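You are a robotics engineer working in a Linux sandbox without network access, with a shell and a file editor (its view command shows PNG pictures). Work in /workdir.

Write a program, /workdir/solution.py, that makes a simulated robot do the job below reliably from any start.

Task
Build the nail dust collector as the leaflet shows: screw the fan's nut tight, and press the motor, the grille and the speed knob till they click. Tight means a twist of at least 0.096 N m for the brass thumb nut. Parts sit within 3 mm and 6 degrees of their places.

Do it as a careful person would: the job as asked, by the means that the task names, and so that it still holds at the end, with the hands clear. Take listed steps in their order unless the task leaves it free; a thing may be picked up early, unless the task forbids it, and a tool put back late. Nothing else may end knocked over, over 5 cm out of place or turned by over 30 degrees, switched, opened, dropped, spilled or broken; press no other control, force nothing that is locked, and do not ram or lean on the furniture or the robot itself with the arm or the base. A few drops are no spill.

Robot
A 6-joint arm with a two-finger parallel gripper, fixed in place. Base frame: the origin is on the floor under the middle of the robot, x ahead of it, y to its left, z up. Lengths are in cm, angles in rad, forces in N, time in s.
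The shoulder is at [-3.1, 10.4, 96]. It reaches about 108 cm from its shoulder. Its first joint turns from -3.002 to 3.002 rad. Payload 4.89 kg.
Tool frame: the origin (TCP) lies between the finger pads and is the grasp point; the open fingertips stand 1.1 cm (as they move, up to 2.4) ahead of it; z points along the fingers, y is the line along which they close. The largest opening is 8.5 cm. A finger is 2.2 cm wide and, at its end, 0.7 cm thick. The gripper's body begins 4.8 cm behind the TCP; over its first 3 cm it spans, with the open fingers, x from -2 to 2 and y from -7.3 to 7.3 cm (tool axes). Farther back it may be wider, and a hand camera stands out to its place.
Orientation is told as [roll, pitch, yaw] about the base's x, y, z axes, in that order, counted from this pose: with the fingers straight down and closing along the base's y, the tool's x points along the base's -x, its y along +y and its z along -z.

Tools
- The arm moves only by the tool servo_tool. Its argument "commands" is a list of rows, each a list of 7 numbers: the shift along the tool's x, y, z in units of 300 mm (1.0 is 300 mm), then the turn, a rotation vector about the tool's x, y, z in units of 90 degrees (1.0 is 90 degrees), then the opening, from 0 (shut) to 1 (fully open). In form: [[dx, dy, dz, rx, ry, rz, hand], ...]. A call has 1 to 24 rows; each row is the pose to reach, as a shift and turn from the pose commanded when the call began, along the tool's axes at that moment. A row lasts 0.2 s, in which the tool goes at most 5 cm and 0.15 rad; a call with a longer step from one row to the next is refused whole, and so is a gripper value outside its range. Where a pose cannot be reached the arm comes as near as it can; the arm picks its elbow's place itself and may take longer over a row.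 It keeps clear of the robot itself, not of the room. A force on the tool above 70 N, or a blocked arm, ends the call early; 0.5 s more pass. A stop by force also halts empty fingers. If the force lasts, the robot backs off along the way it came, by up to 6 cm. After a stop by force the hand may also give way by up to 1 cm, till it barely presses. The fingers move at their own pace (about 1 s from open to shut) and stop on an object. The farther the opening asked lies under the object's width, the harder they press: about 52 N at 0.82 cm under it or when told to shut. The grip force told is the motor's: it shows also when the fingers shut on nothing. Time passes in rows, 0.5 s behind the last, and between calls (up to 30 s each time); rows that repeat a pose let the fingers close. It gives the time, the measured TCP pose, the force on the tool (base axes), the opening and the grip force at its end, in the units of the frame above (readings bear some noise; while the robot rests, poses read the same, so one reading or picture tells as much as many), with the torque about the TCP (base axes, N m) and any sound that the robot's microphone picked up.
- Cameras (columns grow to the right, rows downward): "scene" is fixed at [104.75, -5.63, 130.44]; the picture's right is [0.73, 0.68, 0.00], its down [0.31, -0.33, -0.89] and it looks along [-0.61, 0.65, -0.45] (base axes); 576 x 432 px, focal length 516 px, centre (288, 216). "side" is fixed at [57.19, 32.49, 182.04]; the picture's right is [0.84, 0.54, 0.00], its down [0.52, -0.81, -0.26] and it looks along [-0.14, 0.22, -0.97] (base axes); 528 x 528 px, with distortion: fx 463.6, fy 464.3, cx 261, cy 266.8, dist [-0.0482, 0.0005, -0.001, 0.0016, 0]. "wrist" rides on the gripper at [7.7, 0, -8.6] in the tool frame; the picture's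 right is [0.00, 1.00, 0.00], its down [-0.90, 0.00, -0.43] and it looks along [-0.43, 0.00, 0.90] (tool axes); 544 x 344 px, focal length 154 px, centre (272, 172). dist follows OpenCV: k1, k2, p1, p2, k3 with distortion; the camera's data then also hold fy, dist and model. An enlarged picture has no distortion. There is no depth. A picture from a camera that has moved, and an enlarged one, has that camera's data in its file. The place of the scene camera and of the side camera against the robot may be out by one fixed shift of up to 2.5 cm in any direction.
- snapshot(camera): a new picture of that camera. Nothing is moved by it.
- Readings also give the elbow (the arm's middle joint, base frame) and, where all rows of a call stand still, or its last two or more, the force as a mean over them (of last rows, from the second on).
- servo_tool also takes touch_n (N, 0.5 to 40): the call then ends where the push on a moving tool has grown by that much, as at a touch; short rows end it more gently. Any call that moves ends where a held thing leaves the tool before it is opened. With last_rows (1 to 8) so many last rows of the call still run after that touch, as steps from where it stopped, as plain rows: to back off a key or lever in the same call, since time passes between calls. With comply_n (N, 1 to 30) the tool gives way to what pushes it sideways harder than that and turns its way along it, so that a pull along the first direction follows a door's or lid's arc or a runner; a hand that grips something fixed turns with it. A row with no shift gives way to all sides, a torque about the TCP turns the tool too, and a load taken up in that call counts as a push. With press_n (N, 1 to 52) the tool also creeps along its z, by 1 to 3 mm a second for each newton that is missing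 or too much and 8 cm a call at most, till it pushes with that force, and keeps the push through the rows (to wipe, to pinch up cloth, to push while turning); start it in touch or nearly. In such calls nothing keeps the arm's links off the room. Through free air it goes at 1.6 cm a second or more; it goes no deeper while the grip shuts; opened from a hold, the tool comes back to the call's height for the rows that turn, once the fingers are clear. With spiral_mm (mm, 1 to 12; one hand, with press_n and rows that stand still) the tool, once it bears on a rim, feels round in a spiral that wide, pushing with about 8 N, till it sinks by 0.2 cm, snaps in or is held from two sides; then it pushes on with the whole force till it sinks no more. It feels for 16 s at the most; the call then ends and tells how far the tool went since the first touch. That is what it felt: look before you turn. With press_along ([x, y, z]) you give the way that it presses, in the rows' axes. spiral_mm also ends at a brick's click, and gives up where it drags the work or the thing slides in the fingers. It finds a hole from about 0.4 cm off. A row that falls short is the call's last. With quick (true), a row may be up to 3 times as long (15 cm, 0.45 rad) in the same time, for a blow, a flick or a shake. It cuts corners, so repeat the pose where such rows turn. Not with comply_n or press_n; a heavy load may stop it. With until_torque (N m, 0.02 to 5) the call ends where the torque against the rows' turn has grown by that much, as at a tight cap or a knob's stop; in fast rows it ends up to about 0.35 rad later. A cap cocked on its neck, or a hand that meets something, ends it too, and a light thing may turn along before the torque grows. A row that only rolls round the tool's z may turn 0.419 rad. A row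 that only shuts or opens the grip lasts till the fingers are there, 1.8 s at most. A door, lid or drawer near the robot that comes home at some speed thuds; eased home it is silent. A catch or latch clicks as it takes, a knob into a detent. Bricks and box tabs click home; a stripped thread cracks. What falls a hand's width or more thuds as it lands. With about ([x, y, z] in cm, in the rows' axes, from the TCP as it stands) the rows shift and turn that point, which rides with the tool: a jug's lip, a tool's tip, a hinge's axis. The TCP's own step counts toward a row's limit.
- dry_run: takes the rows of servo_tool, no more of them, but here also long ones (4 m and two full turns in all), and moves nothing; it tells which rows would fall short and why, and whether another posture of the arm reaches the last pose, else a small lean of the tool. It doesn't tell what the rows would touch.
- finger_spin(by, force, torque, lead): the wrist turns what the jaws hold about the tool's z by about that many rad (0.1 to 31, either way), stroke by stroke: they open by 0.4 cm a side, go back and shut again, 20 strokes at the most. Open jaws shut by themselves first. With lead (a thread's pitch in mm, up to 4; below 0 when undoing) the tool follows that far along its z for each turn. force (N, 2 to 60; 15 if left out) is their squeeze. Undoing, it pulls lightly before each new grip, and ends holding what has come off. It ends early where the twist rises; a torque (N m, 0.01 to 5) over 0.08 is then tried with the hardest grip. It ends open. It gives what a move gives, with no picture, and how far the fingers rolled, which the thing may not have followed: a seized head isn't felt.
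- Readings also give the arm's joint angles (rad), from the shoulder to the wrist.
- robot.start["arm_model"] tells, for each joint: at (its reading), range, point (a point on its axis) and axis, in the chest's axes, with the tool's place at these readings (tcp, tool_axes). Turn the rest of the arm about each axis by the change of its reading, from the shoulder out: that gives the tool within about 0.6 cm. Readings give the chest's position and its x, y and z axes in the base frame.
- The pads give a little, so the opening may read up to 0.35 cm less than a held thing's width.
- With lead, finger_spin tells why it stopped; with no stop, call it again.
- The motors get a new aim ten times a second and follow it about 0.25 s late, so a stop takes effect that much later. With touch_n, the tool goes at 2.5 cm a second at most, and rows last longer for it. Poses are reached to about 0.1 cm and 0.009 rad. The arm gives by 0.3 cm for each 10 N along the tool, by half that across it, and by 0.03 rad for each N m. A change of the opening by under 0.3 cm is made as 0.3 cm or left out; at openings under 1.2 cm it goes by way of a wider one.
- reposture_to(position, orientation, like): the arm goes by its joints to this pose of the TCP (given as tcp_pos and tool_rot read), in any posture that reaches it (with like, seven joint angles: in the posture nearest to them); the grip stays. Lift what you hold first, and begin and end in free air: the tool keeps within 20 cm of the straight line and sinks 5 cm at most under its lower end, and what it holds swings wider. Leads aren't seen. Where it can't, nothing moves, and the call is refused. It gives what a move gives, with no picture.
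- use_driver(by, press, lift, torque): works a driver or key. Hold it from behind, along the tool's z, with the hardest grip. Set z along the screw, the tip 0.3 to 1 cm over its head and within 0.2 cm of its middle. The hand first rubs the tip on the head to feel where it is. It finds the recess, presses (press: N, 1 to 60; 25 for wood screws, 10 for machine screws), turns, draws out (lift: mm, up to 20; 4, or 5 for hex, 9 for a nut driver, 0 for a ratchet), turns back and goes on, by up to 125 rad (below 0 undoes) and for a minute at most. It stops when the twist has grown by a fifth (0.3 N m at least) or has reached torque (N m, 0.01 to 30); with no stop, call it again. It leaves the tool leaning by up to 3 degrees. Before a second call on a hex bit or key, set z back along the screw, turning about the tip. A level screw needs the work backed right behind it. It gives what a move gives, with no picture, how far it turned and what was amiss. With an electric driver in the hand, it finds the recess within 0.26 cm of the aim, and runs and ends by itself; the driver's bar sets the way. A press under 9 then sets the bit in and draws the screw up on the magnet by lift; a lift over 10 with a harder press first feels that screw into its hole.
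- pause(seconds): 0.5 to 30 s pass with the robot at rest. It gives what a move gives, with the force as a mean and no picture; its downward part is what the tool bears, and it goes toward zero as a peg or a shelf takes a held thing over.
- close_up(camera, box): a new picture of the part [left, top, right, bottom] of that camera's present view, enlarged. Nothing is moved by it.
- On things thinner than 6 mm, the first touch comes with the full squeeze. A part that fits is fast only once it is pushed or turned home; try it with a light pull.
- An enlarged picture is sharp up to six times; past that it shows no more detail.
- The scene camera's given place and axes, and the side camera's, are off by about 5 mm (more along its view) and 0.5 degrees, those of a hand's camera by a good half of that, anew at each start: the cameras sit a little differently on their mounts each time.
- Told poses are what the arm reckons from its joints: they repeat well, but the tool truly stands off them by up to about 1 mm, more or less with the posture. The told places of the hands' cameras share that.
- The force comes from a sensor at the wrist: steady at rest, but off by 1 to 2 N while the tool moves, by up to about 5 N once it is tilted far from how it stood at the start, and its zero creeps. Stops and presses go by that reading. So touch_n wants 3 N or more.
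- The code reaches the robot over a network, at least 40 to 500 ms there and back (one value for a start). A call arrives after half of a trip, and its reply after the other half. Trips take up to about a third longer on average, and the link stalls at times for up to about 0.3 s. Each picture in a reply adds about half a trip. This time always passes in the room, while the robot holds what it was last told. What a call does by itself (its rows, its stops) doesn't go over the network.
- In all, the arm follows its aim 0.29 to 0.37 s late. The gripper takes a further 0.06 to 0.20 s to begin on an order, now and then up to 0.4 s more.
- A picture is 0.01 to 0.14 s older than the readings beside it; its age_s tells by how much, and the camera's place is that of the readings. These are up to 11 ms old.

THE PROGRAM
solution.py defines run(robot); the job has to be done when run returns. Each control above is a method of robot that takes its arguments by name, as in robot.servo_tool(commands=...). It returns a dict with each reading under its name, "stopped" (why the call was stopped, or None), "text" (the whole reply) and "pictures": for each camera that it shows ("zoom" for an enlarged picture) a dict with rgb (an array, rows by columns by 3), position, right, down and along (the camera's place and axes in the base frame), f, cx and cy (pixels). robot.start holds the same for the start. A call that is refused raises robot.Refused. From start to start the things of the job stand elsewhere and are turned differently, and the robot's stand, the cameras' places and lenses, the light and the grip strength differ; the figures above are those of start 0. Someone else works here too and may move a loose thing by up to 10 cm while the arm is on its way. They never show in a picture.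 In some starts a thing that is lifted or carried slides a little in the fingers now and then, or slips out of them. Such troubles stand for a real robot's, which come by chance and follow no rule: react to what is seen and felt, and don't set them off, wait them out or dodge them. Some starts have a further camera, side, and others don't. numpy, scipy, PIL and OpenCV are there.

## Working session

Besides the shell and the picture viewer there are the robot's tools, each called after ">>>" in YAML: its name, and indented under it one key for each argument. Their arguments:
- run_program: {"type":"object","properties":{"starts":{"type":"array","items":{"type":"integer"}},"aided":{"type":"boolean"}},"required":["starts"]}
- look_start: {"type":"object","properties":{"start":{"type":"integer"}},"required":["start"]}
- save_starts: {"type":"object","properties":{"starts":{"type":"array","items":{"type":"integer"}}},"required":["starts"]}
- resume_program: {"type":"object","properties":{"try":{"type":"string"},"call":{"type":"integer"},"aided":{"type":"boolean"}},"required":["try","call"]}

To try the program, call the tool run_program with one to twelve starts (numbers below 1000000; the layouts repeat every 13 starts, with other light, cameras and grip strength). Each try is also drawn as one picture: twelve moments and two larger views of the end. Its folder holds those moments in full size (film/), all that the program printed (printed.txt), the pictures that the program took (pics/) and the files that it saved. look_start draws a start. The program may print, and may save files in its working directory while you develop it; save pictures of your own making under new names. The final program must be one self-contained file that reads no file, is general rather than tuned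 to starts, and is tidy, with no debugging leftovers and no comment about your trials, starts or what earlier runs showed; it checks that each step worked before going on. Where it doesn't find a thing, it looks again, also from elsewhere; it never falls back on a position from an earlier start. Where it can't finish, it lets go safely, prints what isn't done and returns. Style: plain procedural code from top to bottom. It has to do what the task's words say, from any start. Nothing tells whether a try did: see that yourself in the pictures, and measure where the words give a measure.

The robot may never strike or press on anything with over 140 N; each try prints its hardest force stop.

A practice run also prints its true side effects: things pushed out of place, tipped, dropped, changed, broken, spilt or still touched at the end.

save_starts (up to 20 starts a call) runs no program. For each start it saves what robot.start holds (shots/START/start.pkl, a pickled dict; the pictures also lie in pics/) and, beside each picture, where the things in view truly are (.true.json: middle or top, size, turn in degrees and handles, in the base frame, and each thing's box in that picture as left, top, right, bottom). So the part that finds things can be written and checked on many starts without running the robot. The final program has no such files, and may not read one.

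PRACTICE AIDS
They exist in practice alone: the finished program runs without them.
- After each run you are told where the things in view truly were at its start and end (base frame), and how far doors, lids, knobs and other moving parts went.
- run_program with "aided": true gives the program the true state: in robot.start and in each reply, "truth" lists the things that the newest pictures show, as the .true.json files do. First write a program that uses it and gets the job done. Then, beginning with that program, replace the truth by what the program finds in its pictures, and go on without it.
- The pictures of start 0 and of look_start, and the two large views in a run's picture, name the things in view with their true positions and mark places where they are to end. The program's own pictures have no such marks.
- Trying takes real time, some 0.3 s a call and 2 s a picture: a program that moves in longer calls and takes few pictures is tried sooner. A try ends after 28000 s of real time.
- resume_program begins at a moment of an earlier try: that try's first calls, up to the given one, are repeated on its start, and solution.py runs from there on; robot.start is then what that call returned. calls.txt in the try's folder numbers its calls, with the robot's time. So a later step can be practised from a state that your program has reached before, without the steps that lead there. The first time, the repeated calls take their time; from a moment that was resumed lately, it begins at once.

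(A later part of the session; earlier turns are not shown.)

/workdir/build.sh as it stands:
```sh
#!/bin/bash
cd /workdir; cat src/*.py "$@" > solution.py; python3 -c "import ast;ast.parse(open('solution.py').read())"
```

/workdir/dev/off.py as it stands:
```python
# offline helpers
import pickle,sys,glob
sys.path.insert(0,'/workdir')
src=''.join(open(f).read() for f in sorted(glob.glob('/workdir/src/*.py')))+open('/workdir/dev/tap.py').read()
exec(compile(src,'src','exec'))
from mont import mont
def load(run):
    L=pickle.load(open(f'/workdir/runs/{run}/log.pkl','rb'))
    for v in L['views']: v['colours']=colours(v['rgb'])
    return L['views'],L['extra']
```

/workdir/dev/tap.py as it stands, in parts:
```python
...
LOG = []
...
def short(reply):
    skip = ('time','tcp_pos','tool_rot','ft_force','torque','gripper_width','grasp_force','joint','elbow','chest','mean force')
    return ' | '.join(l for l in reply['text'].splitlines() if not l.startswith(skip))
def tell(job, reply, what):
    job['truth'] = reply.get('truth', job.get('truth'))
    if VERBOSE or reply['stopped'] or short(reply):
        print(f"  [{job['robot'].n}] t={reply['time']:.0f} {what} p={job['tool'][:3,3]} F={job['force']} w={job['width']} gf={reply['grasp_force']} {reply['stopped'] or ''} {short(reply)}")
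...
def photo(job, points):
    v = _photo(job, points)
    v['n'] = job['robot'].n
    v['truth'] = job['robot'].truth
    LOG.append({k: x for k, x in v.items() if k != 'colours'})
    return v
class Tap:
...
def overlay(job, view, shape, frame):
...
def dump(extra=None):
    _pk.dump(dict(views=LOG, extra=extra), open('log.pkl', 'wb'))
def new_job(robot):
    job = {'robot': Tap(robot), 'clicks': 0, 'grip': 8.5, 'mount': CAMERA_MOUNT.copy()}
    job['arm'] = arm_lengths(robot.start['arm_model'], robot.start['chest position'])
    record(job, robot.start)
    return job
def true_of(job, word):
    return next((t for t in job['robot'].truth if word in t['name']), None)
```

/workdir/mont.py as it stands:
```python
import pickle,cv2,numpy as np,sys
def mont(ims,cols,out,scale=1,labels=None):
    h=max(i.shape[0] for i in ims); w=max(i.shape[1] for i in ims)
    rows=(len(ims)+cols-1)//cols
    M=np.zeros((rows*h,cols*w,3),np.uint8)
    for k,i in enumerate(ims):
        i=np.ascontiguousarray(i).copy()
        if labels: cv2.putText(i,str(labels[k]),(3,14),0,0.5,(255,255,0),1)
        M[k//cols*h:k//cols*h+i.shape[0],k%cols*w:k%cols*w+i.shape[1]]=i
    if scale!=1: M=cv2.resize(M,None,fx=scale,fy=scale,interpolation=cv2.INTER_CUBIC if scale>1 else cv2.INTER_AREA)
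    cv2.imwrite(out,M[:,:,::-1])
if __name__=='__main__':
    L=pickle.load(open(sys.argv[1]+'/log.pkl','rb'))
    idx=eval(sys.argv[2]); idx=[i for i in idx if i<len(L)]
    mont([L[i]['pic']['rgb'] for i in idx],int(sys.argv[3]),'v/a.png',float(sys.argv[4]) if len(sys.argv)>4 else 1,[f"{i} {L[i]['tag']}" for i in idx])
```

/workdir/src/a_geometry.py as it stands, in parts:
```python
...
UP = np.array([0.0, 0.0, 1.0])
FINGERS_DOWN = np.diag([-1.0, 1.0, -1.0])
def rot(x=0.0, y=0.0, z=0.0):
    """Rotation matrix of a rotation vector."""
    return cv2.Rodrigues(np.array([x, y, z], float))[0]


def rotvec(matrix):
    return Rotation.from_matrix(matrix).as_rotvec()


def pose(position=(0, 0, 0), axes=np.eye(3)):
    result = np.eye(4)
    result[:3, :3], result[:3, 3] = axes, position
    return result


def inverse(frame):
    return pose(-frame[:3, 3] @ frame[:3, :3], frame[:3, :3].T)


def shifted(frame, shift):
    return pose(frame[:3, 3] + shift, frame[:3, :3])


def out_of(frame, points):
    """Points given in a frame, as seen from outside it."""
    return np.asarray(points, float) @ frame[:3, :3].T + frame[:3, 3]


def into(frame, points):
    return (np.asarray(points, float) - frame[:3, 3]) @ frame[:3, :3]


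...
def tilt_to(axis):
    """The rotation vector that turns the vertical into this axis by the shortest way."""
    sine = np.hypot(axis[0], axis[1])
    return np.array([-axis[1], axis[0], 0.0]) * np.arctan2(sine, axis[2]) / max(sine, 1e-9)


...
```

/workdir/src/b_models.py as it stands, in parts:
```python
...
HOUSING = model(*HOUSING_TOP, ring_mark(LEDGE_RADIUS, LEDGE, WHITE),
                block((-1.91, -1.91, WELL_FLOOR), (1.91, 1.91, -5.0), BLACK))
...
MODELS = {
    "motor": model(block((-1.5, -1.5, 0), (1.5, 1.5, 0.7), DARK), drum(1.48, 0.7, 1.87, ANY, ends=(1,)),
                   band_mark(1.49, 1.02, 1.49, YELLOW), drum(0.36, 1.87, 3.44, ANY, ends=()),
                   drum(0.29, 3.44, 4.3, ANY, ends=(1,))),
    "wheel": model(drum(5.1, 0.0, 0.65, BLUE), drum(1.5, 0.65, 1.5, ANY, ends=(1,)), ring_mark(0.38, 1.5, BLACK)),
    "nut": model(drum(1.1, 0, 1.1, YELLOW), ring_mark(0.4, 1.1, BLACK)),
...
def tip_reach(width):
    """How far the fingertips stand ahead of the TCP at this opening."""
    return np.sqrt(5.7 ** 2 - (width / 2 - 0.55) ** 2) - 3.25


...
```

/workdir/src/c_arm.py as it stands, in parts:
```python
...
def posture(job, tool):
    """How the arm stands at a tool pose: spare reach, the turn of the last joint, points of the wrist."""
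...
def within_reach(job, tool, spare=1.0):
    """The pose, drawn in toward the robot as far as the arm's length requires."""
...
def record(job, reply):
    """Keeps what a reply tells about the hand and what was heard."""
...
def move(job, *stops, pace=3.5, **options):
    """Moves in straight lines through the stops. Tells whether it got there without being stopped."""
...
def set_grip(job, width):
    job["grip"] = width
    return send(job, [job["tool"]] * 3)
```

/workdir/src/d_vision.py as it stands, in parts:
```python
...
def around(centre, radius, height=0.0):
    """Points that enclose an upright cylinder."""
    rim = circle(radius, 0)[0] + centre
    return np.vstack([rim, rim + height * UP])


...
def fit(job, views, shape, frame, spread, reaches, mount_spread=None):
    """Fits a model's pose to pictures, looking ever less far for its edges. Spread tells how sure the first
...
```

```bash
cd /workdir
cat > dev/x_m.py <<'EOF'

def calibrate(job, H):
    c = H[:3,3]; b = posture(job, pose(c, FINGERS_DOWN))['bearing']; views=[]
    job['housing']=H
    for h, y in ((11,0),(4.5,-1.5),(4.5,0),(4.5,1.5)):
        move(job, within_reach(job,pose(c+h*UP, rot(z=b+y)@FINGERS_DOWN)))
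        views.append(photo(job, np.vstack([around(c,7), out_of(job['tool'],[(0,5.5,-1),(0,-5.5,-1)])])))
    job['housing'],q=fit(job,views,HOUSING,H,[.5,.5,.5,1e-3,1e-3,.05],[.6,.5,.4,.3,.2,.15,.1,.07,.05,.05],[.3,.3,.3,.01,.01,.01])
    print('housing',job['housing'][:3,3],q)
SIZE={'motor':(2.5,4.3,4.3),'wheel':(5.3,1.5,1.5),'nut':(1.5,1.1,1.1),'guard':(6.2,1.5,1.5),'filter':(6.2,2.4,2.4),'grille':(6.8,2.2,2.2),'knob':(1.5,1.9,1.9),'pad':(7.8,2.5,2.5)}
WORD={'motor':'fan motor','wheel':'fan wheel','nut':'thumb nut','guard':'finger guard','filter':'pleated','grille':'top grille','knob':'speed knob','pad':'wrist pad'}
GRIP={'motor':(2.96,.85),'wheel':(3.0,.8),'nut':(2.1,.25),'guard':(2.4,.45),'filter':(3.48,1.3),'grille':(4.2,1.25),'knob':(2.1,.6),'pad':(3.4,.9)}
MARKS=[]
def shot(job,name,F,tag=''):
    v=photo(job, out_of(F,around([0,0,0],SIZE[name][0]+.8,SIZE[name][1]))); LOG[-1]['tag']=name+' '+tag; LOG[-1]['name']=name; LOG[-1]['F']=F; return v
def over(job,p,yaw): return pose(p, rot(z=yaw)@FINGERS_DOWN)
def pick(job,name,T,yaw=None,lean=0):
    t=T[name]; F=pose([*t['centre'][:2],t['foot_top_z'][0]],rot(z=np.radians(t['yaw'])))
    c=F[:3,3]; b=posture(job,pose(c,FINGERS_DOWN))['bearing']
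    if yaw is None: yaw=b
    job['grip']=8.5; views=[]
    move(job, pose([*job['tool'][:2,3],92],job['tool'][:3,:3]), within_reach(job,over(job,[c[0],c[1],92],b)))
    for y,h in ((-.9,11),(.9,11)):
        move(job, within_reach(job,over(job,c+h*UP,b+y))); views.append(shot(job,name,F,'look'))
    F2,q=fit(job,views,MODELS[name],F,[.3,.3,.3,.03,.03,.05 if name in('motor','pad') else 1e-3],[.5,.4,.3,.2,.15,.1,.07,.05,.05])
    print(name,'fit',F2[:3,3]-c,rotvec(F2[:3,:3]@F[:3,:3].T),round(q,2)); F=pose(F2[:3,3],rot(z=np.arctan2(F2[1,0],F2[0,0]))); c=F[:3,3]
    for l in LOG[-2:]: l['F']=F2
    w,h=GRIP[name]
    G=pose(c+(h+.5)*UP,rot(z=yaw)@rot(y=-lean)@FINGERS_DOWN); G=G@pose((0,0,-(tip_reach(w)-.5)+0)); G=shifted(G,UP*.6*abs(np.sin(lean)))
    job['grip']=w+2
    move(job,shifted(G,4*UP)); shot(job,name,F,'pre')
    move(job,G,pace=.5,touch_n=5); set_grip(job,0)
    held=inverse(job['tool'])@F
    move(job,shifted(job['tool'],4*UP),pace=1.5); move(job,pose([*job['tool'][:2,3],90],job['tool'][:3,:3]))
    return held
def in_hand(job,name,held,tag):
    F=job['tool']@held; v=shot(job,name,F,tag)
    F2,q=fit(job,[v],MODELS[name],F,[.1,.1,.1,.02,.02,.05 if name in('motor','pad') else 1e-3],[.3,.2,.15,.1,.07,.05,.05])
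    LOG[-1]['F']=F2
    print(name,'in hand',F2[:3,3]-F[:3,3],rotvec(F2[:3,:3]@F[:3,:3].T),round(q,2))
    return inverse(v['tool'])@F2
def target(job,held,p,part_yaw=None):
    H=job['housing']; p=out_of(H,p)
    if part_yaw is None:
        A=(job['tool']@held)[:3,:3]; A=rot(*-tilt_to(A[:,2]))@A
        opts=[pose(p,rot(z=y)@A)@inverse(held) for y in np.arange(0,6.28,.1)]
    else: opts=[pose(p,H[:3,:3]@rot(z=y))@inverse(held) for y in part_yaw]
    return min(opts,key=lambda o:abs(posture(job,o)['roll']))
def say(job,held,what):
    r=job['robot'].pause(seconds=0.5); record(job,r)
    print('##',what,'part at',into(job['housing'],(job['tool']@held)[:3,3]),'F',job['force'],'w',job['width'],short(r))
def truths(job,names):
    for n in names:
        t=true_of(job,WORD[n]); print('   truth',n,t and {k:v for k,v in t.items() if k not in('name','size','box')})
def run(robot):
    job=new_job(robot)
    T={n:true_of(job,w) for n,w in WORD.items()}
    move(job, within_reach(job, pose([47,55,104], rot(z=1.57)@FINGERS_DOWN))); photo(job, around([47,60,75],40))
    calibrate(job,pose(np.array(true_of(job,'housing')['centre'])+[0,2.27,2.6]))
    try:
        for name,z,yaws in (('motor',-5.56,np.arange(4)*np.pi/2),('wheel',-3.69,None)):
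            held=pick(job,name,T); held=in_hand(job,name,held,'lifted')
            G=target(job,held,[0,0,z],yaws)
            move(job,pose([*G[:2,3],90],G[:3,:3])); move(job,shifted(G,3.5*UP)); held=in_hand(job,name,held,'hover')
            G=target(job,held,[0,0,z],yaws); say(job,held,'hover')
            move(job,shifted(G,-1*UP),pace=.2,touch_n=3); say(job,held,'touch'); shot(job,name,job['tool']@held,'touch')
            for f in ((5,10,15,20,25,30,40,50) if name=='motor' else (4,8)):
                tell(job,record(job,job['robot'].servo_tool(commands=[[0,0,0,0,0,0,0]]*6,press_n=f)),'press%d'%f); say(job,held,'press%d'%f)
            F=job['tool']@held
            tell(job,record(job,job['robot'].servo_tool(commands=[[0,0,0,0,0,0,0]]*6,press_n=2)),'ease')
            set_grip(job,GRIP[name][0]+1); move(job,shifted(job['tool'],7*UP)); shot(job,name,F,'placed'); truths(job,[name])
        name='nut'; held=pick(job,name,T); held=in_hand(job,name,held,'lifted')
        G=target(job,held,[0,0,-1.3])
        move(job,pose([*G[:2,3],90],G[:3,:3])); move(job,shifted(G,1.5*UP)); held=in_hand(job,name,held,'hover'); G=target(job,held,[0,0,-1.3])
        move(job,shifted(G,-1*UP),pace=.2,touch_n=3); say(job,held,'touch'); shot(job,name,job['tool']@held,'touch'); truths(job,[name])
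    finally:
        dump(dict(H=job['housing'],mount=job['mount']))
EOF
./build.sh dev/tap.py dev/x_m.py
```

```text
(no output)
```

>>> run_program:
  starts: [0]
  aided: true

```text
start 0: the program ran to its end; ended at 180 s after 94 calls; force stops 0; side effects: fan nut is still touched; picture: runs/008_start0/film.png
truly, at the start (base frame, cm): fan wheel middle [17.2, 53.7, 75.5], turned 59.0 degrees; finger guard middle [73.8, 74.2, 75.5], turned -142.0 degrees; pleated filter middle [26.1, 73.0, 76.0], turned -57.0 degrees; wrist pad middle [36.9, 51.1, 76.0], turned -148.0 degrees; fan motor middle [51.3, 45.2, 76.1], turned -123.0 degrees; brass thumb nut middle [57.7, 53.0, 75.3], turned 67.0 degrees; top grille middle [71.6, 51.8, 75.9], turned 50.0 degrees; speed knob middle [60.3, 66.6, 75.7], turned 88.0 degrees
truly, at the end (base frame, cm): fan wheel middle [47.0, 70.9, 78.1], turned 48.0 degrees; finger guard middle [73.9, 74.2, 75.5], turned -142.0 degrees; pleated filter middle [26.2, 73.0, 76.0], turned -57.0 degrees; wrist pad middle [36.9, 51.1, 76.0], turned -148.0 degrees; fan motor middle [47.1, 70.8, 77.6], turned -90.0 degrees; brass thumb nut middle [47.1, 70.8, 80.1], turned 90.0 degrees; top grille middle [71.6, 51.8, 75.9], turned 50.0 degrees; speed knob middle [60.4, 66.6, 75.7], turned 88.0 degrees; dust collector housing middle [47.1, 68.5, 78.4], turned 0.0 degrees; brown parts board middle [47.1, 63.5, 74.4], turned 0.0 degrees; dust collector leaflet middle [36.0, 94.4, 87.3], turned -6.0 degrees
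8] w=2.81 gf=52.0  
## press4 part at [-0.02  -0.024 -3.293] F [-2.67 -1.29  3.65] w 2.81 
  [71] t=138 press8 p=[47.01 70.82 80.6 ] F=[-1.32 -1.51  7.27] w=2.81 gf=51.8  
## press8 part at [-0.019 -0.014 -3.303] F [-1.5  -1.79  8.32] w 2.81 
  [73] t=142 ease p=[47.02 70.82 80.6 ] F=[-0.49 -0.27  2.93] w=2.81 gf=51.9  
  [74] t=144 servo3  e=[-0.01  0.   -0.1 ] a=0.000 p=[47.01 70.82 80.5 ] F=[ 0.08 -0.08  0.74] w=3.95 gf=0.0  
  [75] t=145 servo3  e=[0.02 0.04 0.09] a=0.002 p=[47.03 70.86 87.59] F=[ 0.2 -0.9 -0.5] w=3.95 gf=0.1  
   truth wheel {'centre': [47.0, 70.9, 78.1], 'yaw': 48.0, 'tilt': 0, 'foot_top_z': [77.3, 78.8]}
  [77] t=149 servo9  e=[ 0.02 -0.04 -0.05] a=0.005 p=[57.72 52.96 91.95] F=[-0.8 -0.3  0. ] w=8.51 gf=0.0  
  [78] t=152 servo8  e=[ 0.   -0.01 -0.02] a=0.004 p=[57.7  52.99 85.78] F=[ 0.  -0.4 -0.2] w=8.51 gf=0.1  
  [80] t=156 servo15  e=[ 0.01 -0.01  0.01] a=0.003 p=[57.71 52.99 85.81] F=[ 0.1 -0.4  0. ] w=8.51 gf=0.1  
nut fit [-0.046  0.035 -0.113] [-0.002  0.002  0.   ] 0.8
  [82] t=159 servo8  e=[-0.05 -0.04  0.06] a=0.003 p=[57.6  53.   81.43] F=[ 0.3 -0.2  0.2] w=4.07 gf=0.2  
  [84] t=163 servo9 {'touch_n': 5} e=[ 0.07  0.09 -0.02] a=0.006 p=[57.72 53.13 77.35] F=[ 0.8 -0.2 -0.3] w=4.07 gf=0.1  
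  [85] t=165 servo3  e=[0.01 0.   0.02] a=0.000 p=[57.73 53.13 77.37] F=[ 0.51 -0.23  0.03] w=2.24 gf=51.6  
  [86] t=167 servo4  e=[-0.05 -0.05 -0.01] a=0.002 p=[57.68 53.08 81.36] F=[-0.5 -1.4 -1.2] w=2.24 gf=52.1  
  [87] t=169 servo4  e=[-0.04 -0.03  0.  ] a=0.002 p=[57.64 53.05 90.  ] F=[-0.4 -0.3 -0.7] w=2.24 gf=51.5  
nut in hand [0.033 0.064 0.049] [-0.011  0.012 -0.   ] 0.62
  [89] t=172 servo7  e=[-0.08 -0.01 -0.05] a=0.004 p=[46.86 70.7  89.95] F=[-0.4 -0.8  0. ] w=2.24 gf=51.5  
  [90] t=174 servo3  e=[ 0.05 -0.02  0.06] a=0.004 p=[46.99 70.69 83.79] F=[ 0.2 -0.3  0.1] w=2.24 gf=51.6  
nut in hand [-0.008 -0.027  0.042] [ 0.003  0.004 -0.   ] 0.67
  [92] t=178 servo14 {'touch_n': 3} e=[0.02 0.01 0.96] a=0.002 p=[46.96 70.75 82.15] F=[-0.2 -0.2 -0.8] w=2.2 gf=51.9 stopped in row 10: the force on the tool changed by as much as was asked; the commanded pose now lies on the row's line, as far along as the tool got stopped in row 10: the force on the tool changed by as much as was asked; the commanded pose now lies on the row's line, as far along as the tool got
## touch part at [ 0.02   0.01  -1.339] F [ 0.02 -0.39 -0.73] w 2.2 
   truth nut {'centre': [47.1, 70.8, 80.1], 'yaw': 90.0, 'tilt': 0, 'foot_top_z': [79.6, 80.7]}
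```

```bash
cd /workdir && sed -n 8,82p runs/008_start0/printed.txt | cut -c1-330; cat > /tmp/t3.py <<'EOF'
exec(open('/workdir/dev/off.py').read())
V,E=load(sys.argv[1]); job={'mount':E['mount'],'housing':E['H']}
W=[v for v in V if 'tag' in v]; idx=eval(sys.argv[2]); W=[W[i] for i in idx if i<len(W)]
mont([overlay(job,v,MODELS[v['name']],v['F']) for v in W],3,'/workdir/v/a.png',1,[f"{i} {v['tag']}" for i,v in zip(idx,W)])
EOF
python3 /tmp/t3.py 008_start0 "[0,2,4,5,6,7,11,12,13,14,18,19]"
```

```text
  [12] t=27 servo8  e=[-0.06 -0.04 -0.01] a=0.005 p=[51.24 45.16 84.99] F=[-0.1  0.  -0.5] w=8.51 gf=0.0  
  [14] t=32 servo15  e=[0.01 0.02 0.01] a=0.003 p=[51.31 45.22 85.01] F=[-0.1 -0.1 -0.5] w=8.51 gf=0.1  
motor fit [-0.094  0.044 -0.122] [-0.005 -0.     0.016] 0.73
  [16] t=35 servo8  e=[ 0.01 -0.    0.02] a=0.004 p=[51.22 45.24 81.12] F=[ 1.1  0.4 -0.6] w=5.05 gf=0.0  
  [18] t=38 servo9 {'touch_n': 5} e=[-0.03 -0.02 -0.02] a=0.004 p=[51.18 45.22 77.08] F=[ 0.8 -0.4 -0.2] w=5.05 gf=0.0  
  [19] t=41 servo3  e=[0.   0.01 0.03] a=0.000 p=[51.18 45.23 77.11] F=[ 0.48 -0.57 -0.2 ] w=2.96 gf=52.0  
  [20] t=42 servo4  e=[-0.01  0.02  0.  ] a=0.000 p=[51.17 45.25 81.11] F=[-0.7 -0.1 -1.5] w=2.96 gf=51.2  
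  [21] t=44 servo4  e=[ 0.01  0.01 -0.02] a=0.000 p=[51.18 45.26 89.98] F=[ 0.1 -0.5 -1.5] w=2.96 gf=51.7  
motor in hand [-0.019 -0.009  0.13 ] [-0.004  0.004 -0.012] 0.72
  [23] t=48 servo9  e=[-0.11  0.   -0.06] a=0.011 p=[46.81 70.68 89.94] F=[ 0.1 -0.8 -1.8] w=2.96 gf=52.2  
  [24] t=50 servo4  e=[-0.05 -0.04 -0.05] a=0.002 p=[46.87 70.64 81.89] F=[-0.1 -0.7 -0.9] w=2.96 gf=51.8  
motor in hand [-0.019 -0.021  0.036] [-0.002  0.001  0.006] 0.67
## hover part at [-0.075 -0.055 -2.033] F [-0.13 -0.56 -0.85] w 2.96 
  [27] t=56 servo18 {'touch_n': 3} e=[ 0.01 -0.    0.22] a=0.005 p=[46.93 70.68 78.61] F=[-0.1  0.1 -0.1] w=2.96 gf=51.5 stopped in row 18: the force on the tool changed by as much as was asked; the commanded pose now lies on the row's line, as far along as the tool got stopped in row 18: the force on the tool changed by as much
## touch part at [-0.015 -0.015 -5.353] F [-0.18 -0.14 -0.34] w 2.96 
  [30] t=60 press5 p=[46.94 70.68 78.61] F=[-0.75 -1.01  3.59] w=2.96 gf=51.7  
## press5 part at [ 0.011 -0.017 -5.353] F [-0.67 -0.99  3.62] w 2.96 
  [32] t=64 press10 p=[46.96 70.68 78.6 ] F=[-1.54 -2.2   8.45] w=2.96 gf=52.0  
## press10 part at [ 0.031 -0.017 -5.363] F [-1.57 -2.33  9.1 ] w 2.96 
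  [34] t=68 press15 p=[46.98 70.69 78.59] F=[-2.74 -3.62 13.62] w=2.96 gf=52.1  
## press15 part at [ 0.041 -0.007 -5.373] F [-2.94 -3.82 14.72] w 2.96 
  [36] t=72 press20 p=[46.98 70.69 78.59] F=[-3.68 -4.85 18.19] w=2.96 gf=51.6  
## press20 part at [ 0.041  0.003 -5.373] F [-3.67 -4.81 18.5 ] w 2.96 
  [38] t=75 press25 p=[46.97 70.71 78.6 ] F=[-4.75 -6.15 23.32] w=2.96 gf=52.5  
## press25 part at [ 0.032  0.025 -5.363] F [-4.77 -6.15 23.91] w 2.96 
  [40] t=79 press30 p=[46.97 70.72 78.59] F=[-5.24 -6.96 28.14] w=2.96 gf=52.1  
## press30 part at [ 0.043  0.034 -5.373] F [-3.65 -5.21 27.24] w 2.96 
  [42] t=82 press40 p=[46.95 70.74 78.41] F=[-6.41 -8.75 36.56] w=2.96 gf=52.3  heard: snap
## press40 part at [ 0.027  0.056 -5.553] F [ -8.17 -10.96  38.92] w 2.96 
  [44] t=86 press50 p=[46.96 70.76 78.4 ] F=[ -8.4  -11.21  47.63] w=2.96 gf=51.8  
## press50 part at [ 0.05   0.083 -5.563] F [ -8.02 -10.81  49.3 ] w 2.96 
  [46] t=90 ease p=[46.97 70.77 78.4 ] F=[-0.52 -1.11 11.33] w=2.96 gf=51.6  
  [47] t=92 servo3  e=[-0.05 -0.09 -0.1 ] a=0.014 p=[46.92 70.68 78.3 ] F=[-0.11 -0.26  0.55] w=3.95 gf=0.3  
  [48] t=93 servo3  e=[-0.02  0.   -0.02] a=0.002 p=[46.9  70.68 85.28] F=[ 0.5 -0.1 -0.8] w=3.91 gf=0.1  
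   truth motor {'centre': [47.1, 70.7, 77.6], 'yaw': -90.0, 'tilt': 0, 'foot_top_z': [75.4, 79.7]}
  [50] t=98 servo13  e=[-0.06  0.13 -0.05] a=0.005 p=[17.14 53.83 91.95] F=[0.1 0.1 0.1] w=8.51 gf=0.2  
  [51] t=100 servo8  e=[0.02 0.06 0.02] a=0.006 p=[17.22 53.76 85.82] F=[-0.2 -0.6  0.4] w=8.51 gf=0.0  
  [53] t=105 servo15  e=[-0.05 -0.01  0.05] a=0.007 p=[17.15 53.69 85.85] F=[ 1.2 -0.2 -0.5] w=8.51 gf=0.0  
wheel fit [ 0.066 -0.125  0.068] [ 0.006 -0.002 -0.   ] 0.56
  [55] t=108 servo8  e=[ 0.03 -0.06 -0.04] a=0.003 p=[17.3  53.52 82.  ] F=[ 0.1 -0.1  0.9] w=5.05 gf=0.0  
  [57] t=111 servo8 {'touch_n': 5} e=[0.   0.03 0.04] a=0.007 p=[17.27 53.61 78.08] F=[ 0.4 -0.1  0.4] w=5.05 gf=0.0  
  [58] t=114 servo3  e=[0.   0.   0.01] a=0.001 p=[17.27 53.61 78.09] F=[ 0.12 -0.07  0.51] w=2.85 gf=51.8  
  [59] t=115 servo4  e=[-0.01 -0.06 -0.06] a=0.001 p=[17.26 53.55 82.03] F=[ 0.3 -0.1 -0.5] w=2.85 gf=52.0  
  [60] t=117 servo4  e=[0.05 0.03 0.05] a=0.000 p=[17.31 53.58 90.05] F=[ 0.3 -0.8 -0.3] w=2.85 gf=52.1  
wheel in hand [-0.047 -0.099  0.141] [-0.003  0.003  0.   ] 0.74
  [62] t=121 servo11  e=[-0.05  0.03 -0.14] a=0.004 p=[46.94 70.85 89.86] F=[-0.1 -0.8 -0.7] w=2.85 gf=51.8  
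  [63] t=123 servo3  e=[-0.01  0.06 -0.05] a=0.006 p=[46.98 70.88 83.74] F=[ 0.5 -0.5 -0.4] w=2.85 gf=52.1  
wheel in hand [-0.035 -0.015  0.087] [ 0.006 -0.006  0.   ] 0.71
## hover part at [-0.062  0.048 -0.133] F [ 0.45 -0.36 -0.59] w 2.85 
  [66] t=130 servo18 {'touch_n': 3} e=[-0.05 -0.03  0.42] a=0.010 p=[46.99 70.82 80.61] F=[-0.1 -0.5  0.7] w=2.81 gf=52.2 stopped in row 18: the force on the tool changed by as much as was asked; the commanded pose now lies on the row's line, as far along as the tool got stopped in row 18: the force on the tool changed by as muc
## touch part at [-0.04  -0.014 -3.283] F [-0.16 -0.05  0.39] w 2.81 
  [69] t=134 press4 p=[47.01 70.82 80.6 ] F=[-3.46 -1.58  3.88] w=2.81 gf=52.0  
## press4 part at [-0.02  -0.024 -3.293] F [-2.67 -1.29  3.65] w 2.81 
  [71] t=138 press8 p=[47.01 70.82 80.6 ] F=[-1.32 -1.51  7.27] w=2.81 gf=51.8  
## press8 part at [-0.019 -0.014 -3.303] F [-1.5  -1.79  8.32] w 2.81 
  [73] t=142 ease p=[47.02 70.82 80.6 ] F=[-0.49 -0.27  2.93] w=2.81 gf=51.9  
  [74] t=144 servo3  e=[-0.01  0.   -0.1 ] a=0.000 p=[47.01 70.82 80.5 ] F=[ 0.08 -0.08  0.74] w=3.95 gf=0.0  
  [75] t=145 servo3  e=[0.02 0.04 0.09] a=0.002 p=[47.03 70.86 87.59] F=[ 0.2 -0.9 -0.5] w=3.95 gf=0.1  
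   truth wheel {'centre': [47.0, 70.9, 78.1], 'yaw': 48.0, 'tilt': 0, 'foot_top_z': [77.3, 78.8]}
  [77] t=149 servo9  e=[ 0.02 -0.04 -0.05] a=0.005 p=[57.72 52.96 91.95] F=[-0.8 -0.3  0. ] w=8.51 gf=0.0  
  [78] t=152 servo8  e=[ 0.   -0.01 -0.02] a=0.004 p=[57.7  52.99 85.78] F=[ 0.  -0.4 -0.2] w=8.51 gf=0.1  
  [80] t=156 servo15  e=[ 0.01 -0.01  0.01] a=0.003 p=[57.71 52.99 85.81] F=[ 0.1 -0.4  0. ] w=8.51 gf=0.1  
nut fit [-0.046  0.035 -0.113] [-0.002  0.002  0.   ] 0.8
  [82] t=159 servo8  e=[-0.05 -0.04  0.06] a=0.003 p=[57.6  53.   81.43] F=[ 0.3 -0.2  0.2] w=4.07 gf=0.2  
  [84] t=163 servo9 {'touch_n': 5} e=[ 0.07  0.09 -0.02] a=0.006 p=[57.72 53.13 77.35] F=[ 0.8 -0.2 -0.3] w=4.07 gf=0.1  
  [85] t=165 servo3  e=[0.01 0.   0.02] a=0.000 p=[57.73 53.13 77.37] F=[ 0.51 -0.23  0.03] w=2.24 gf=51.6  
  [86] t=167 servo4  e=[-0.05 -0.05 -0.01] a=0.002 p=[57.68 53.08 81.36] F=[-0.5 -1.4 -1.2] w=2.24 gf=52.1  
  [87] t=169 servo4  e=[-0.04 -0.03  0.  ] a=0.002 p=[57.64 53.05 90.  ] F=[-0.4 -0.3 -0.7] w=2.24 gf=51.5  
nut in hand [0.033 0.064 0.049] [-0.011  0.012 -0.   ] 0.62
  [89] t=172 servo7  e=[-0.08 -0.01 -0.05] a=0.004 p=[46.86 70.7  89.95] F=[-0.4 -0.8  0. ] w=2.24 gf=51.5  
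  [90] t=174 servo3  e=[ 0.05 -0.02  0.06] a=0.004 p=[46.99 70.69 83.79] F=[ 0.2 -0.3  0.1] w=2.24 gf=51.6  
nut in hand [-0.008 -0.027  0.042] [ 0.003  0.004 -0.   ] 0.67
  [92] t=178 servo14 {'touch_n': 3} e=[0.02 0.01 0.96] a=0.002 p=[46.96 70.75 82.15] F=[-0.2 -0.2 -0.8] w=2.2 gf=51.9 stopped in row 10: the force on the tool changed by as much as was asked; the commanded pose now lies on the row's line, as far along as the tool got stopped in row 10: the force on the tool changed by as much as
## touch part at [ 0.02   0.01  -1.339] F [ 0.02 -0.39 -0.73] w 2.2 
   truth nut {'centre': [47.1, 70.8, 80.1], 'yaw': 90.0, 'tilt': 0, 'foot_top_z': [79.6, 80.7]}
```

View /workdir/v/a.png

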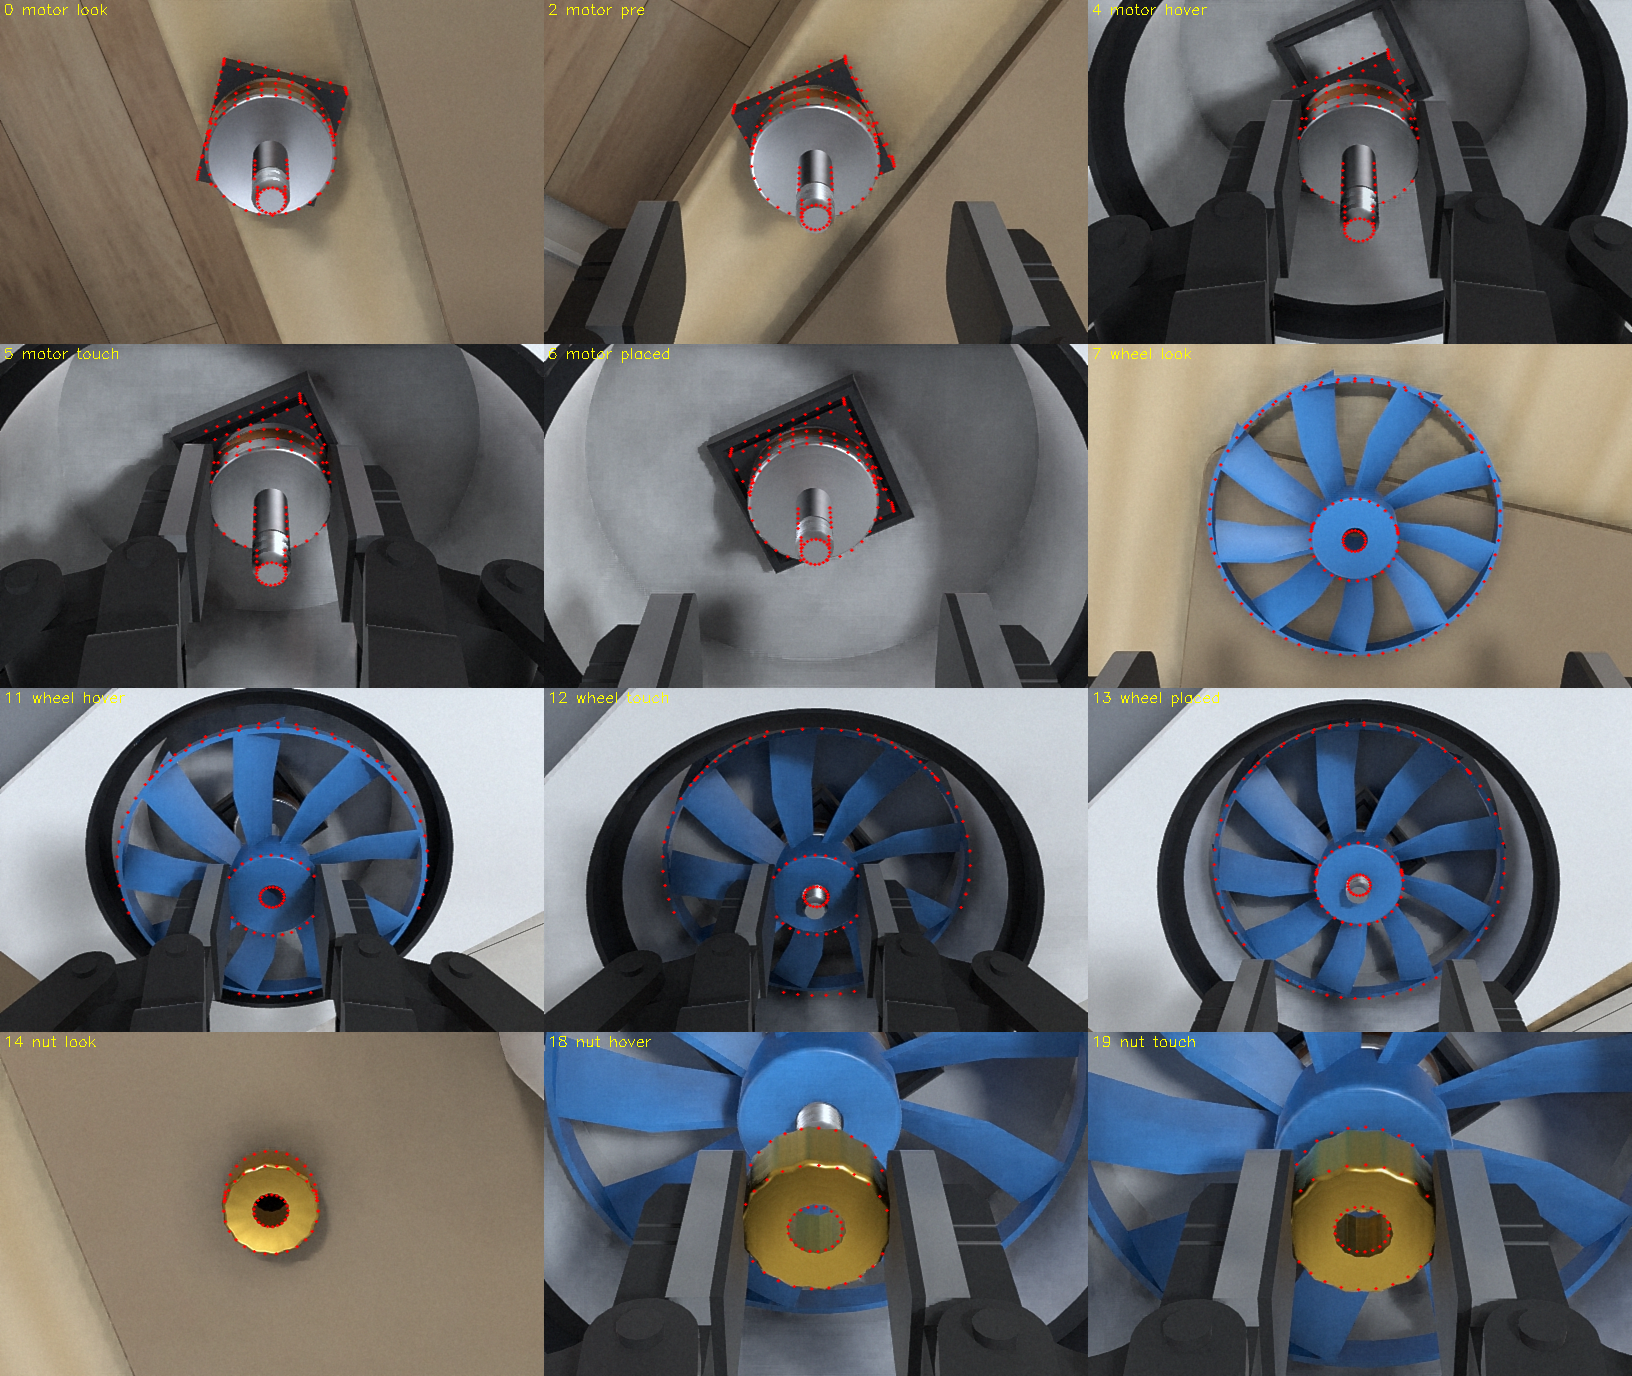

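```bash
cd /workdir
tail -4 runs/008_start0/calls.txt | cut -c1-200
python3 - <<'EOF'
s=open('/workdir/dev/x_m.py').read()
open('/workdir/dev/x_lib.py','w').write(s[:s.index('def run(robot)')])
EOF
python3 -c "
import pickle,numpy as np
E=pickle.load(open('/workdir/runs/008_start0/log.pkl','rb'))['extra']
print('H0=np.array(%r)\nM0=np.array(%r)'%(E['H'].tolist(),E['mount'].tolist()))" > dev/x_state.py
cat > dev/x_n.py <<'EOF'
def run(robot):
    job={'robot':Tap(robot),'clicks':0,'grip':0,'mount':M0,'housing':H0}
    r=job['robot'].pause(seconds=.5); record(job,r); print(sorted(robot.start))
    for k in range(6):
        r=job['robot'].finger_spin(by=12.6,lead=1.0,torque=0.125); record(job,r)
        print(r['text'].replace('\n',' | ')); print({k:v for k,v in r.items() if k not in('text','truth','pictures')} if k==0 else '')
        job['robot'].close_up(camera='wrist',box=[172,150,372,280]); truths(job,['nut','wheel'])
        if r['stopped']: break
EOF
./build.sh dev/tap.py dev/x_lib.py dev/x_state.py dev/x_n.py
```

```text
91 174.3 s close_up
92 177.5 s servo_tool
93 178.9 s pause
94 179.4 s close_up
```

>>> resume_program:
  try: "008_start0"
  call: 94
  aided: true

```text
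start 0: the program ran to its end; ended at 348 s after 7 calls; force stops 0; side effects: none; picture: runs/009_start0/film.png
truly, at the start (base frame, cm): fan wheel middle [17.2, 53.7, 75.5], turned 59.0 degrees; finger guard middle [73.8, 74.2, 75.5], turned -142.0 degrees; pleated filter middle [26.1, 73.0, 76.0], turned -57.0 degrees; wrist pad middle [36.9, 51.1, 76.0], turned -148.0 degrees; fan motor middle [51.3, 45.2, 76.1], turned -123.0 degrees; brass thumb nut middle [57.7, 53.0, 75.3], turned 67.0 degrees; top grille middle [71.6, 51.8, 75.9], turned 50.0 degrees; speed knob middle [60.3, 66.6, 75.7], turned 88.0 degrees
truly, at the end (base frame, cm): fan wheel middle [47.0, 70.9, 78.1], turned 48.0 degrees; finger guard middle [73.9, 74.2, 75.5], turned -142.0 degrees; pleated filter middle [26.2, 73.0, 76.0], turned -57.0 degrees; wrist pad middle [36.9, 51.1, 76.0], turned -148.0 degrees; fan motor middle [47.1, 70.8, 77.6], turned -90.0 degrees; brass thumb nut middle [47.1, 70.8, 79.4], turned 96.0 degrees; top grille middle [71.6, 51.8, 75.9], turned 50.0 degrees; speed knob middle [60.4, 66.6, 75.7], turned 88.0 degrees; dust collector housing middle [47.1, 68.5, 78.4], turned 0.0 degrees; brown parts board middle [47.1, 63.5, 74.4], turned 0.0 degrees; dust collector leaflet middle [36.0, 94.4, 87.3], turned -6.0 degrees
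orque', 'truth']
time: 233.5 | tcp_pos: [47.02, 70.81, 81.86] | tool_rot: [0.005, -0.019, 0.869] | ft_force: [-0.3, -1.0, -0.4] | mean force: [-0.34, -0.75, -0.49] | torque: [0.15, -0.03, 0.0] | gripper_width: 3.31 | grasp_force: 0.1 | joint angles: [0.88, 0.935, 0.0, 1.038, 1.993, 1.566, 0.01] | elbow: [27.29, 26.81, 121.21] | chest position: [-0.01, 0.0, 96.0] | chest axes: [[1.0, 0.0, 0.0], [0.0, 1.0, 0.0], [0.0, 0.0, 1.0]] | fingers rolled: 12.601 | strokes: 6
{'stopped': None, 'time': 233.5, 'tcp_pos': [47.02, 70.81, 81.86], 'tool_rot': [0.005, -0.019, 0.869], 'ft_force': [-0.3, -1.0, -0.4], 'mean force': [-0.34, -0.75, -0.49], 'torque': [0.15, -0.03, 0.0], 'gripper_width': 3.31, 'grasp_force': 0.1, 'joint angles': [0.88, 0.935, 0.0, 1.038, 1.993, 1.566, 0.01], 'elbow': [27.29, 26.81, 121.21], 'chest position': [-0.01, 0.0, 96.0], 'chest axes': [[1.0, 0.0, 0.0], [0.0, 1.0, 0.0], [0.0, 0.0, 1.0]], 'fingers rolled': 12.601, 'strokes': 6}
   truth nut {'centre': [47.1, 70.8, 79.9], 'yaw': 95.0, 'tilt': 0, 'foot_top_z': [79.3, 80.4]}
   truth wheel {'centre': [47.0, 70.9, 78.1], 'yaw': 48.0, 'tilt': 0, 'foot_top_z': [77.3, 78.8]}
time: 287.8 | tcp_pos: [46.98, 70.8, 81.56] | tool_rot: [0.002, -0.017, 0.831] | ft_force: [0.3, -0.6, -0.8] | mean force: [0.42, -0.57, -0.46] | torque: [0.1, 0.03, 0.01] | gripper_width: 3.19 | grasp_force: 0.0 | joint angles: [0.881, 0.939, 0.0, 1.038, 1.993, 1.569, 0.051] | elbow: [27.3, 26.91, 121.1] | chest position: [-0.01, 0.0, 96.0] | chest axes: [[1.0, 0.0, 0.0], [0.0, 1.0, 0.0], [0.0, 0.0, 1.0]] | fingers rolled: 12.601 | strokes: 6

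   truth nut {'centre': [47.1, 70.8, 79.6], 'yaw': 92.0, 'tilt': 0, 'foot_top_z': [79.1, 80.2]}
   truth wheel {'centre': [47.0, 70.9, 78.1], 'yaw': 48.0, 'tilt': 0, 'foot_top_z': [77.3, 78.8]}
time: 347.1 | tcp_pos: [46.99, 70.8, 81.44] | tool_rot: [0.005, -0.03, 0.921] | ft_force: [0.2, -0.3, -0.4] | mean force: [0.24, -0.29, -0.65] | torque: [0.07, 0.04, 0.02] | gripper_width: 3.23 | grasp_force: 0.0 | joint angles: [0.88, 0.932, 0.0, 1.058, 2.021, 1.564, -0.044] | elbow: [27.19, 26.71, 121.28] | chest position: [-0.01, 0.0, 96.0] | chest axes: [[1.0, 0.0, 0.0], [0.0, 1.0, 0.0], [0.0, 0.0, 1.0]] | fingers rolled: 12.078 | strokes: 7 | stopped: the twist at the wrist rose to the torque asked for

   truth nut {'centre': [47.1, 70.8, 79.4], 'yaw': 96.0, 'tilt': 0, 'foot_top_z': [78.8, 79.9]}
   truth wheel {'centre': [47.0, 70.9, 78.1], 'yaw': 48.0, 'tilt': 0, 'foot_top_z': [77.3, 78.8]}
```

```bash
cd /workdir && cat runs/009_start0/calls.txt | tail -8; cat > dev/x_n.py <<'EOF'
def run(robot):
    job={'robot':Tap(robot),'clicks':0,'grip':0,'mount':M0,'housing':H0}
    R=job['robot']
    r=R.pause(seconds=.5); print(r['torque'])
    r=R.servo_tool(commands=[[0,0,0,0,0,0,0]]*4); print(r['torque'],r['gripper_width'],r['tool_rot'])
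    for k in range(34):
        r=R.servo_tool(commands=[[0,0,0,0,0,(.03 if k<14 else .1)/1.571,0]]*3); print(r['torque'][2],r['tool_rot'][2],r['gripper_width'],short(r),end='; ')
        if k%6==0: R.close_up(camera='wrist',box=[172,150,372,280]); print(true_of(job,'thumb nut')['yaw'],true_of(job,'fan wheel')['yaw'])
EOF
./build.sh dev/tap.py dev/x_lib.py dev/x_state.py dev/x_n.py
```

```text
94 179.4 s close_up
95 181.0 s pause
96 233.5 s finger_spin
97 233.9 s close_up
98 287.8 s finger_spin
99 288.2 s close_up
100 347.1 s finger_spin
101 347.6 s close_up
```

>>> resume_program:
  try: "009_start0"
  call: 101
  aided: true

```text
start 0: the program ran to its end; ended at 412 s after 42 calls; force stops 0; side effects: fan nut is still touched; picture: runs/010_start0/film.png
truly, at the start (base frame, cm): fan wheel middle [17.2, 53.7, 75.5], turned 59.0 degrees; finger guard middle [73.8, 74.2, 75.5], turned -142.0 degrees; pleated filter middle [26.1, 73.0, 76.0], turned -57.0 degrees; wrist pad middle [36.9, 51.1, 76.0], turned -148.0 degrees; fan motor middle [51.3, 45.2, 76.1], turned -123.0 degrees; brass thumb nut middle [57.7, 53.0, 75.3], turned 67.0 degrees; top grille middle [71.6, 51.8, 75.9], turned 50.0 degrees; speed knob middle [60.3, 66.6, 75.7], turned 88.0 degrees
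truly, at the end (base frame, cm): fan wheel middle [47.0, 70.9, 78.1], turned 48.0 degrees; finger guard middle [73.9, 74.2, 75.5], turned -142.0 degrees; pleated filter middle [26.2, 73.0, 76.0], turned -57.0 degrees; wrist pad middle [36.9, 51.1, 76.0], turned -148.0 degrees; fan motor middle [47.1, 70.8, 77.6], turned -90.0 degrees; brass thumb nut middle [47.1, 70.8, 79.4], turned 88.0 degrees; top grille middle [71.6, 51.8, 75.9], turned 50.0 degrees; speed knob middle [60.4, 66.6, 75.7], turned 88.0 degrees; dust collector housing middle [47.1, 68.5, 78.4], turned 0.0 degrees; brown parts board middle [47.1, 63.5, 74.4], turned 0.0 degrees; dust collector leaflet middle [36.0, 94.4, 87.3], turned -6.0 degrees
[0.08, 0.04, 0.02]
[0.05, 0.02, -0.02] 2.13 [0.005, -0.029, 0.92]
0.16 0.893 2.13 ; 95.0 48.0
0.16 0.861 2.13 ; 0.16 0.834 2.13 ; 0.16 0.805 2.13 ; 0.16 0.77 2.13 ; 0.32 0.747 2.13 ; 0.48 0.726 2.13 ; 88.0 48.0
0.6 0.696 2.17 ; 0.76 0.674 2.17 ; 0.68 0.636 2.2 ; 0.63 0.609 2.2 ; 0.63 0.578 2.24 ; 0.57 0.548 2.24 ; 88.0 48.0
0.55 0.517 2.28 ; 0.41 0.412 2.28 ; 0.28 0.304 2.28 ; 0.16 0.202 2.28 ; 0.04 0.099 2.24 ; 0.05 0.0 2.17 ; 88.0 48.0
0.58 -0.082 2.17 ; 0.63 -0.187 2.24 ; 0.49 -0.286 2.28 ; 0.39 -0.394 2.28 ; 0.28 -0.498 2.28 ; 0.12 -0.599 2.28 ; 88.0 48.0
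0.01 -0.705 2.2 ; 0.13 -0.798 2.17 ; 0.65 -0.88 2.17 ; 0.62 -0.983 2.24 ; 0.46 -1.091 2.28 ; 0.35 -1.191 2.28 ; 88.0 48.0
0.25 -1.297 2.28 ; 0.13 -1.398 2.24 ; -0.02 -1.502 2.2 ;
```

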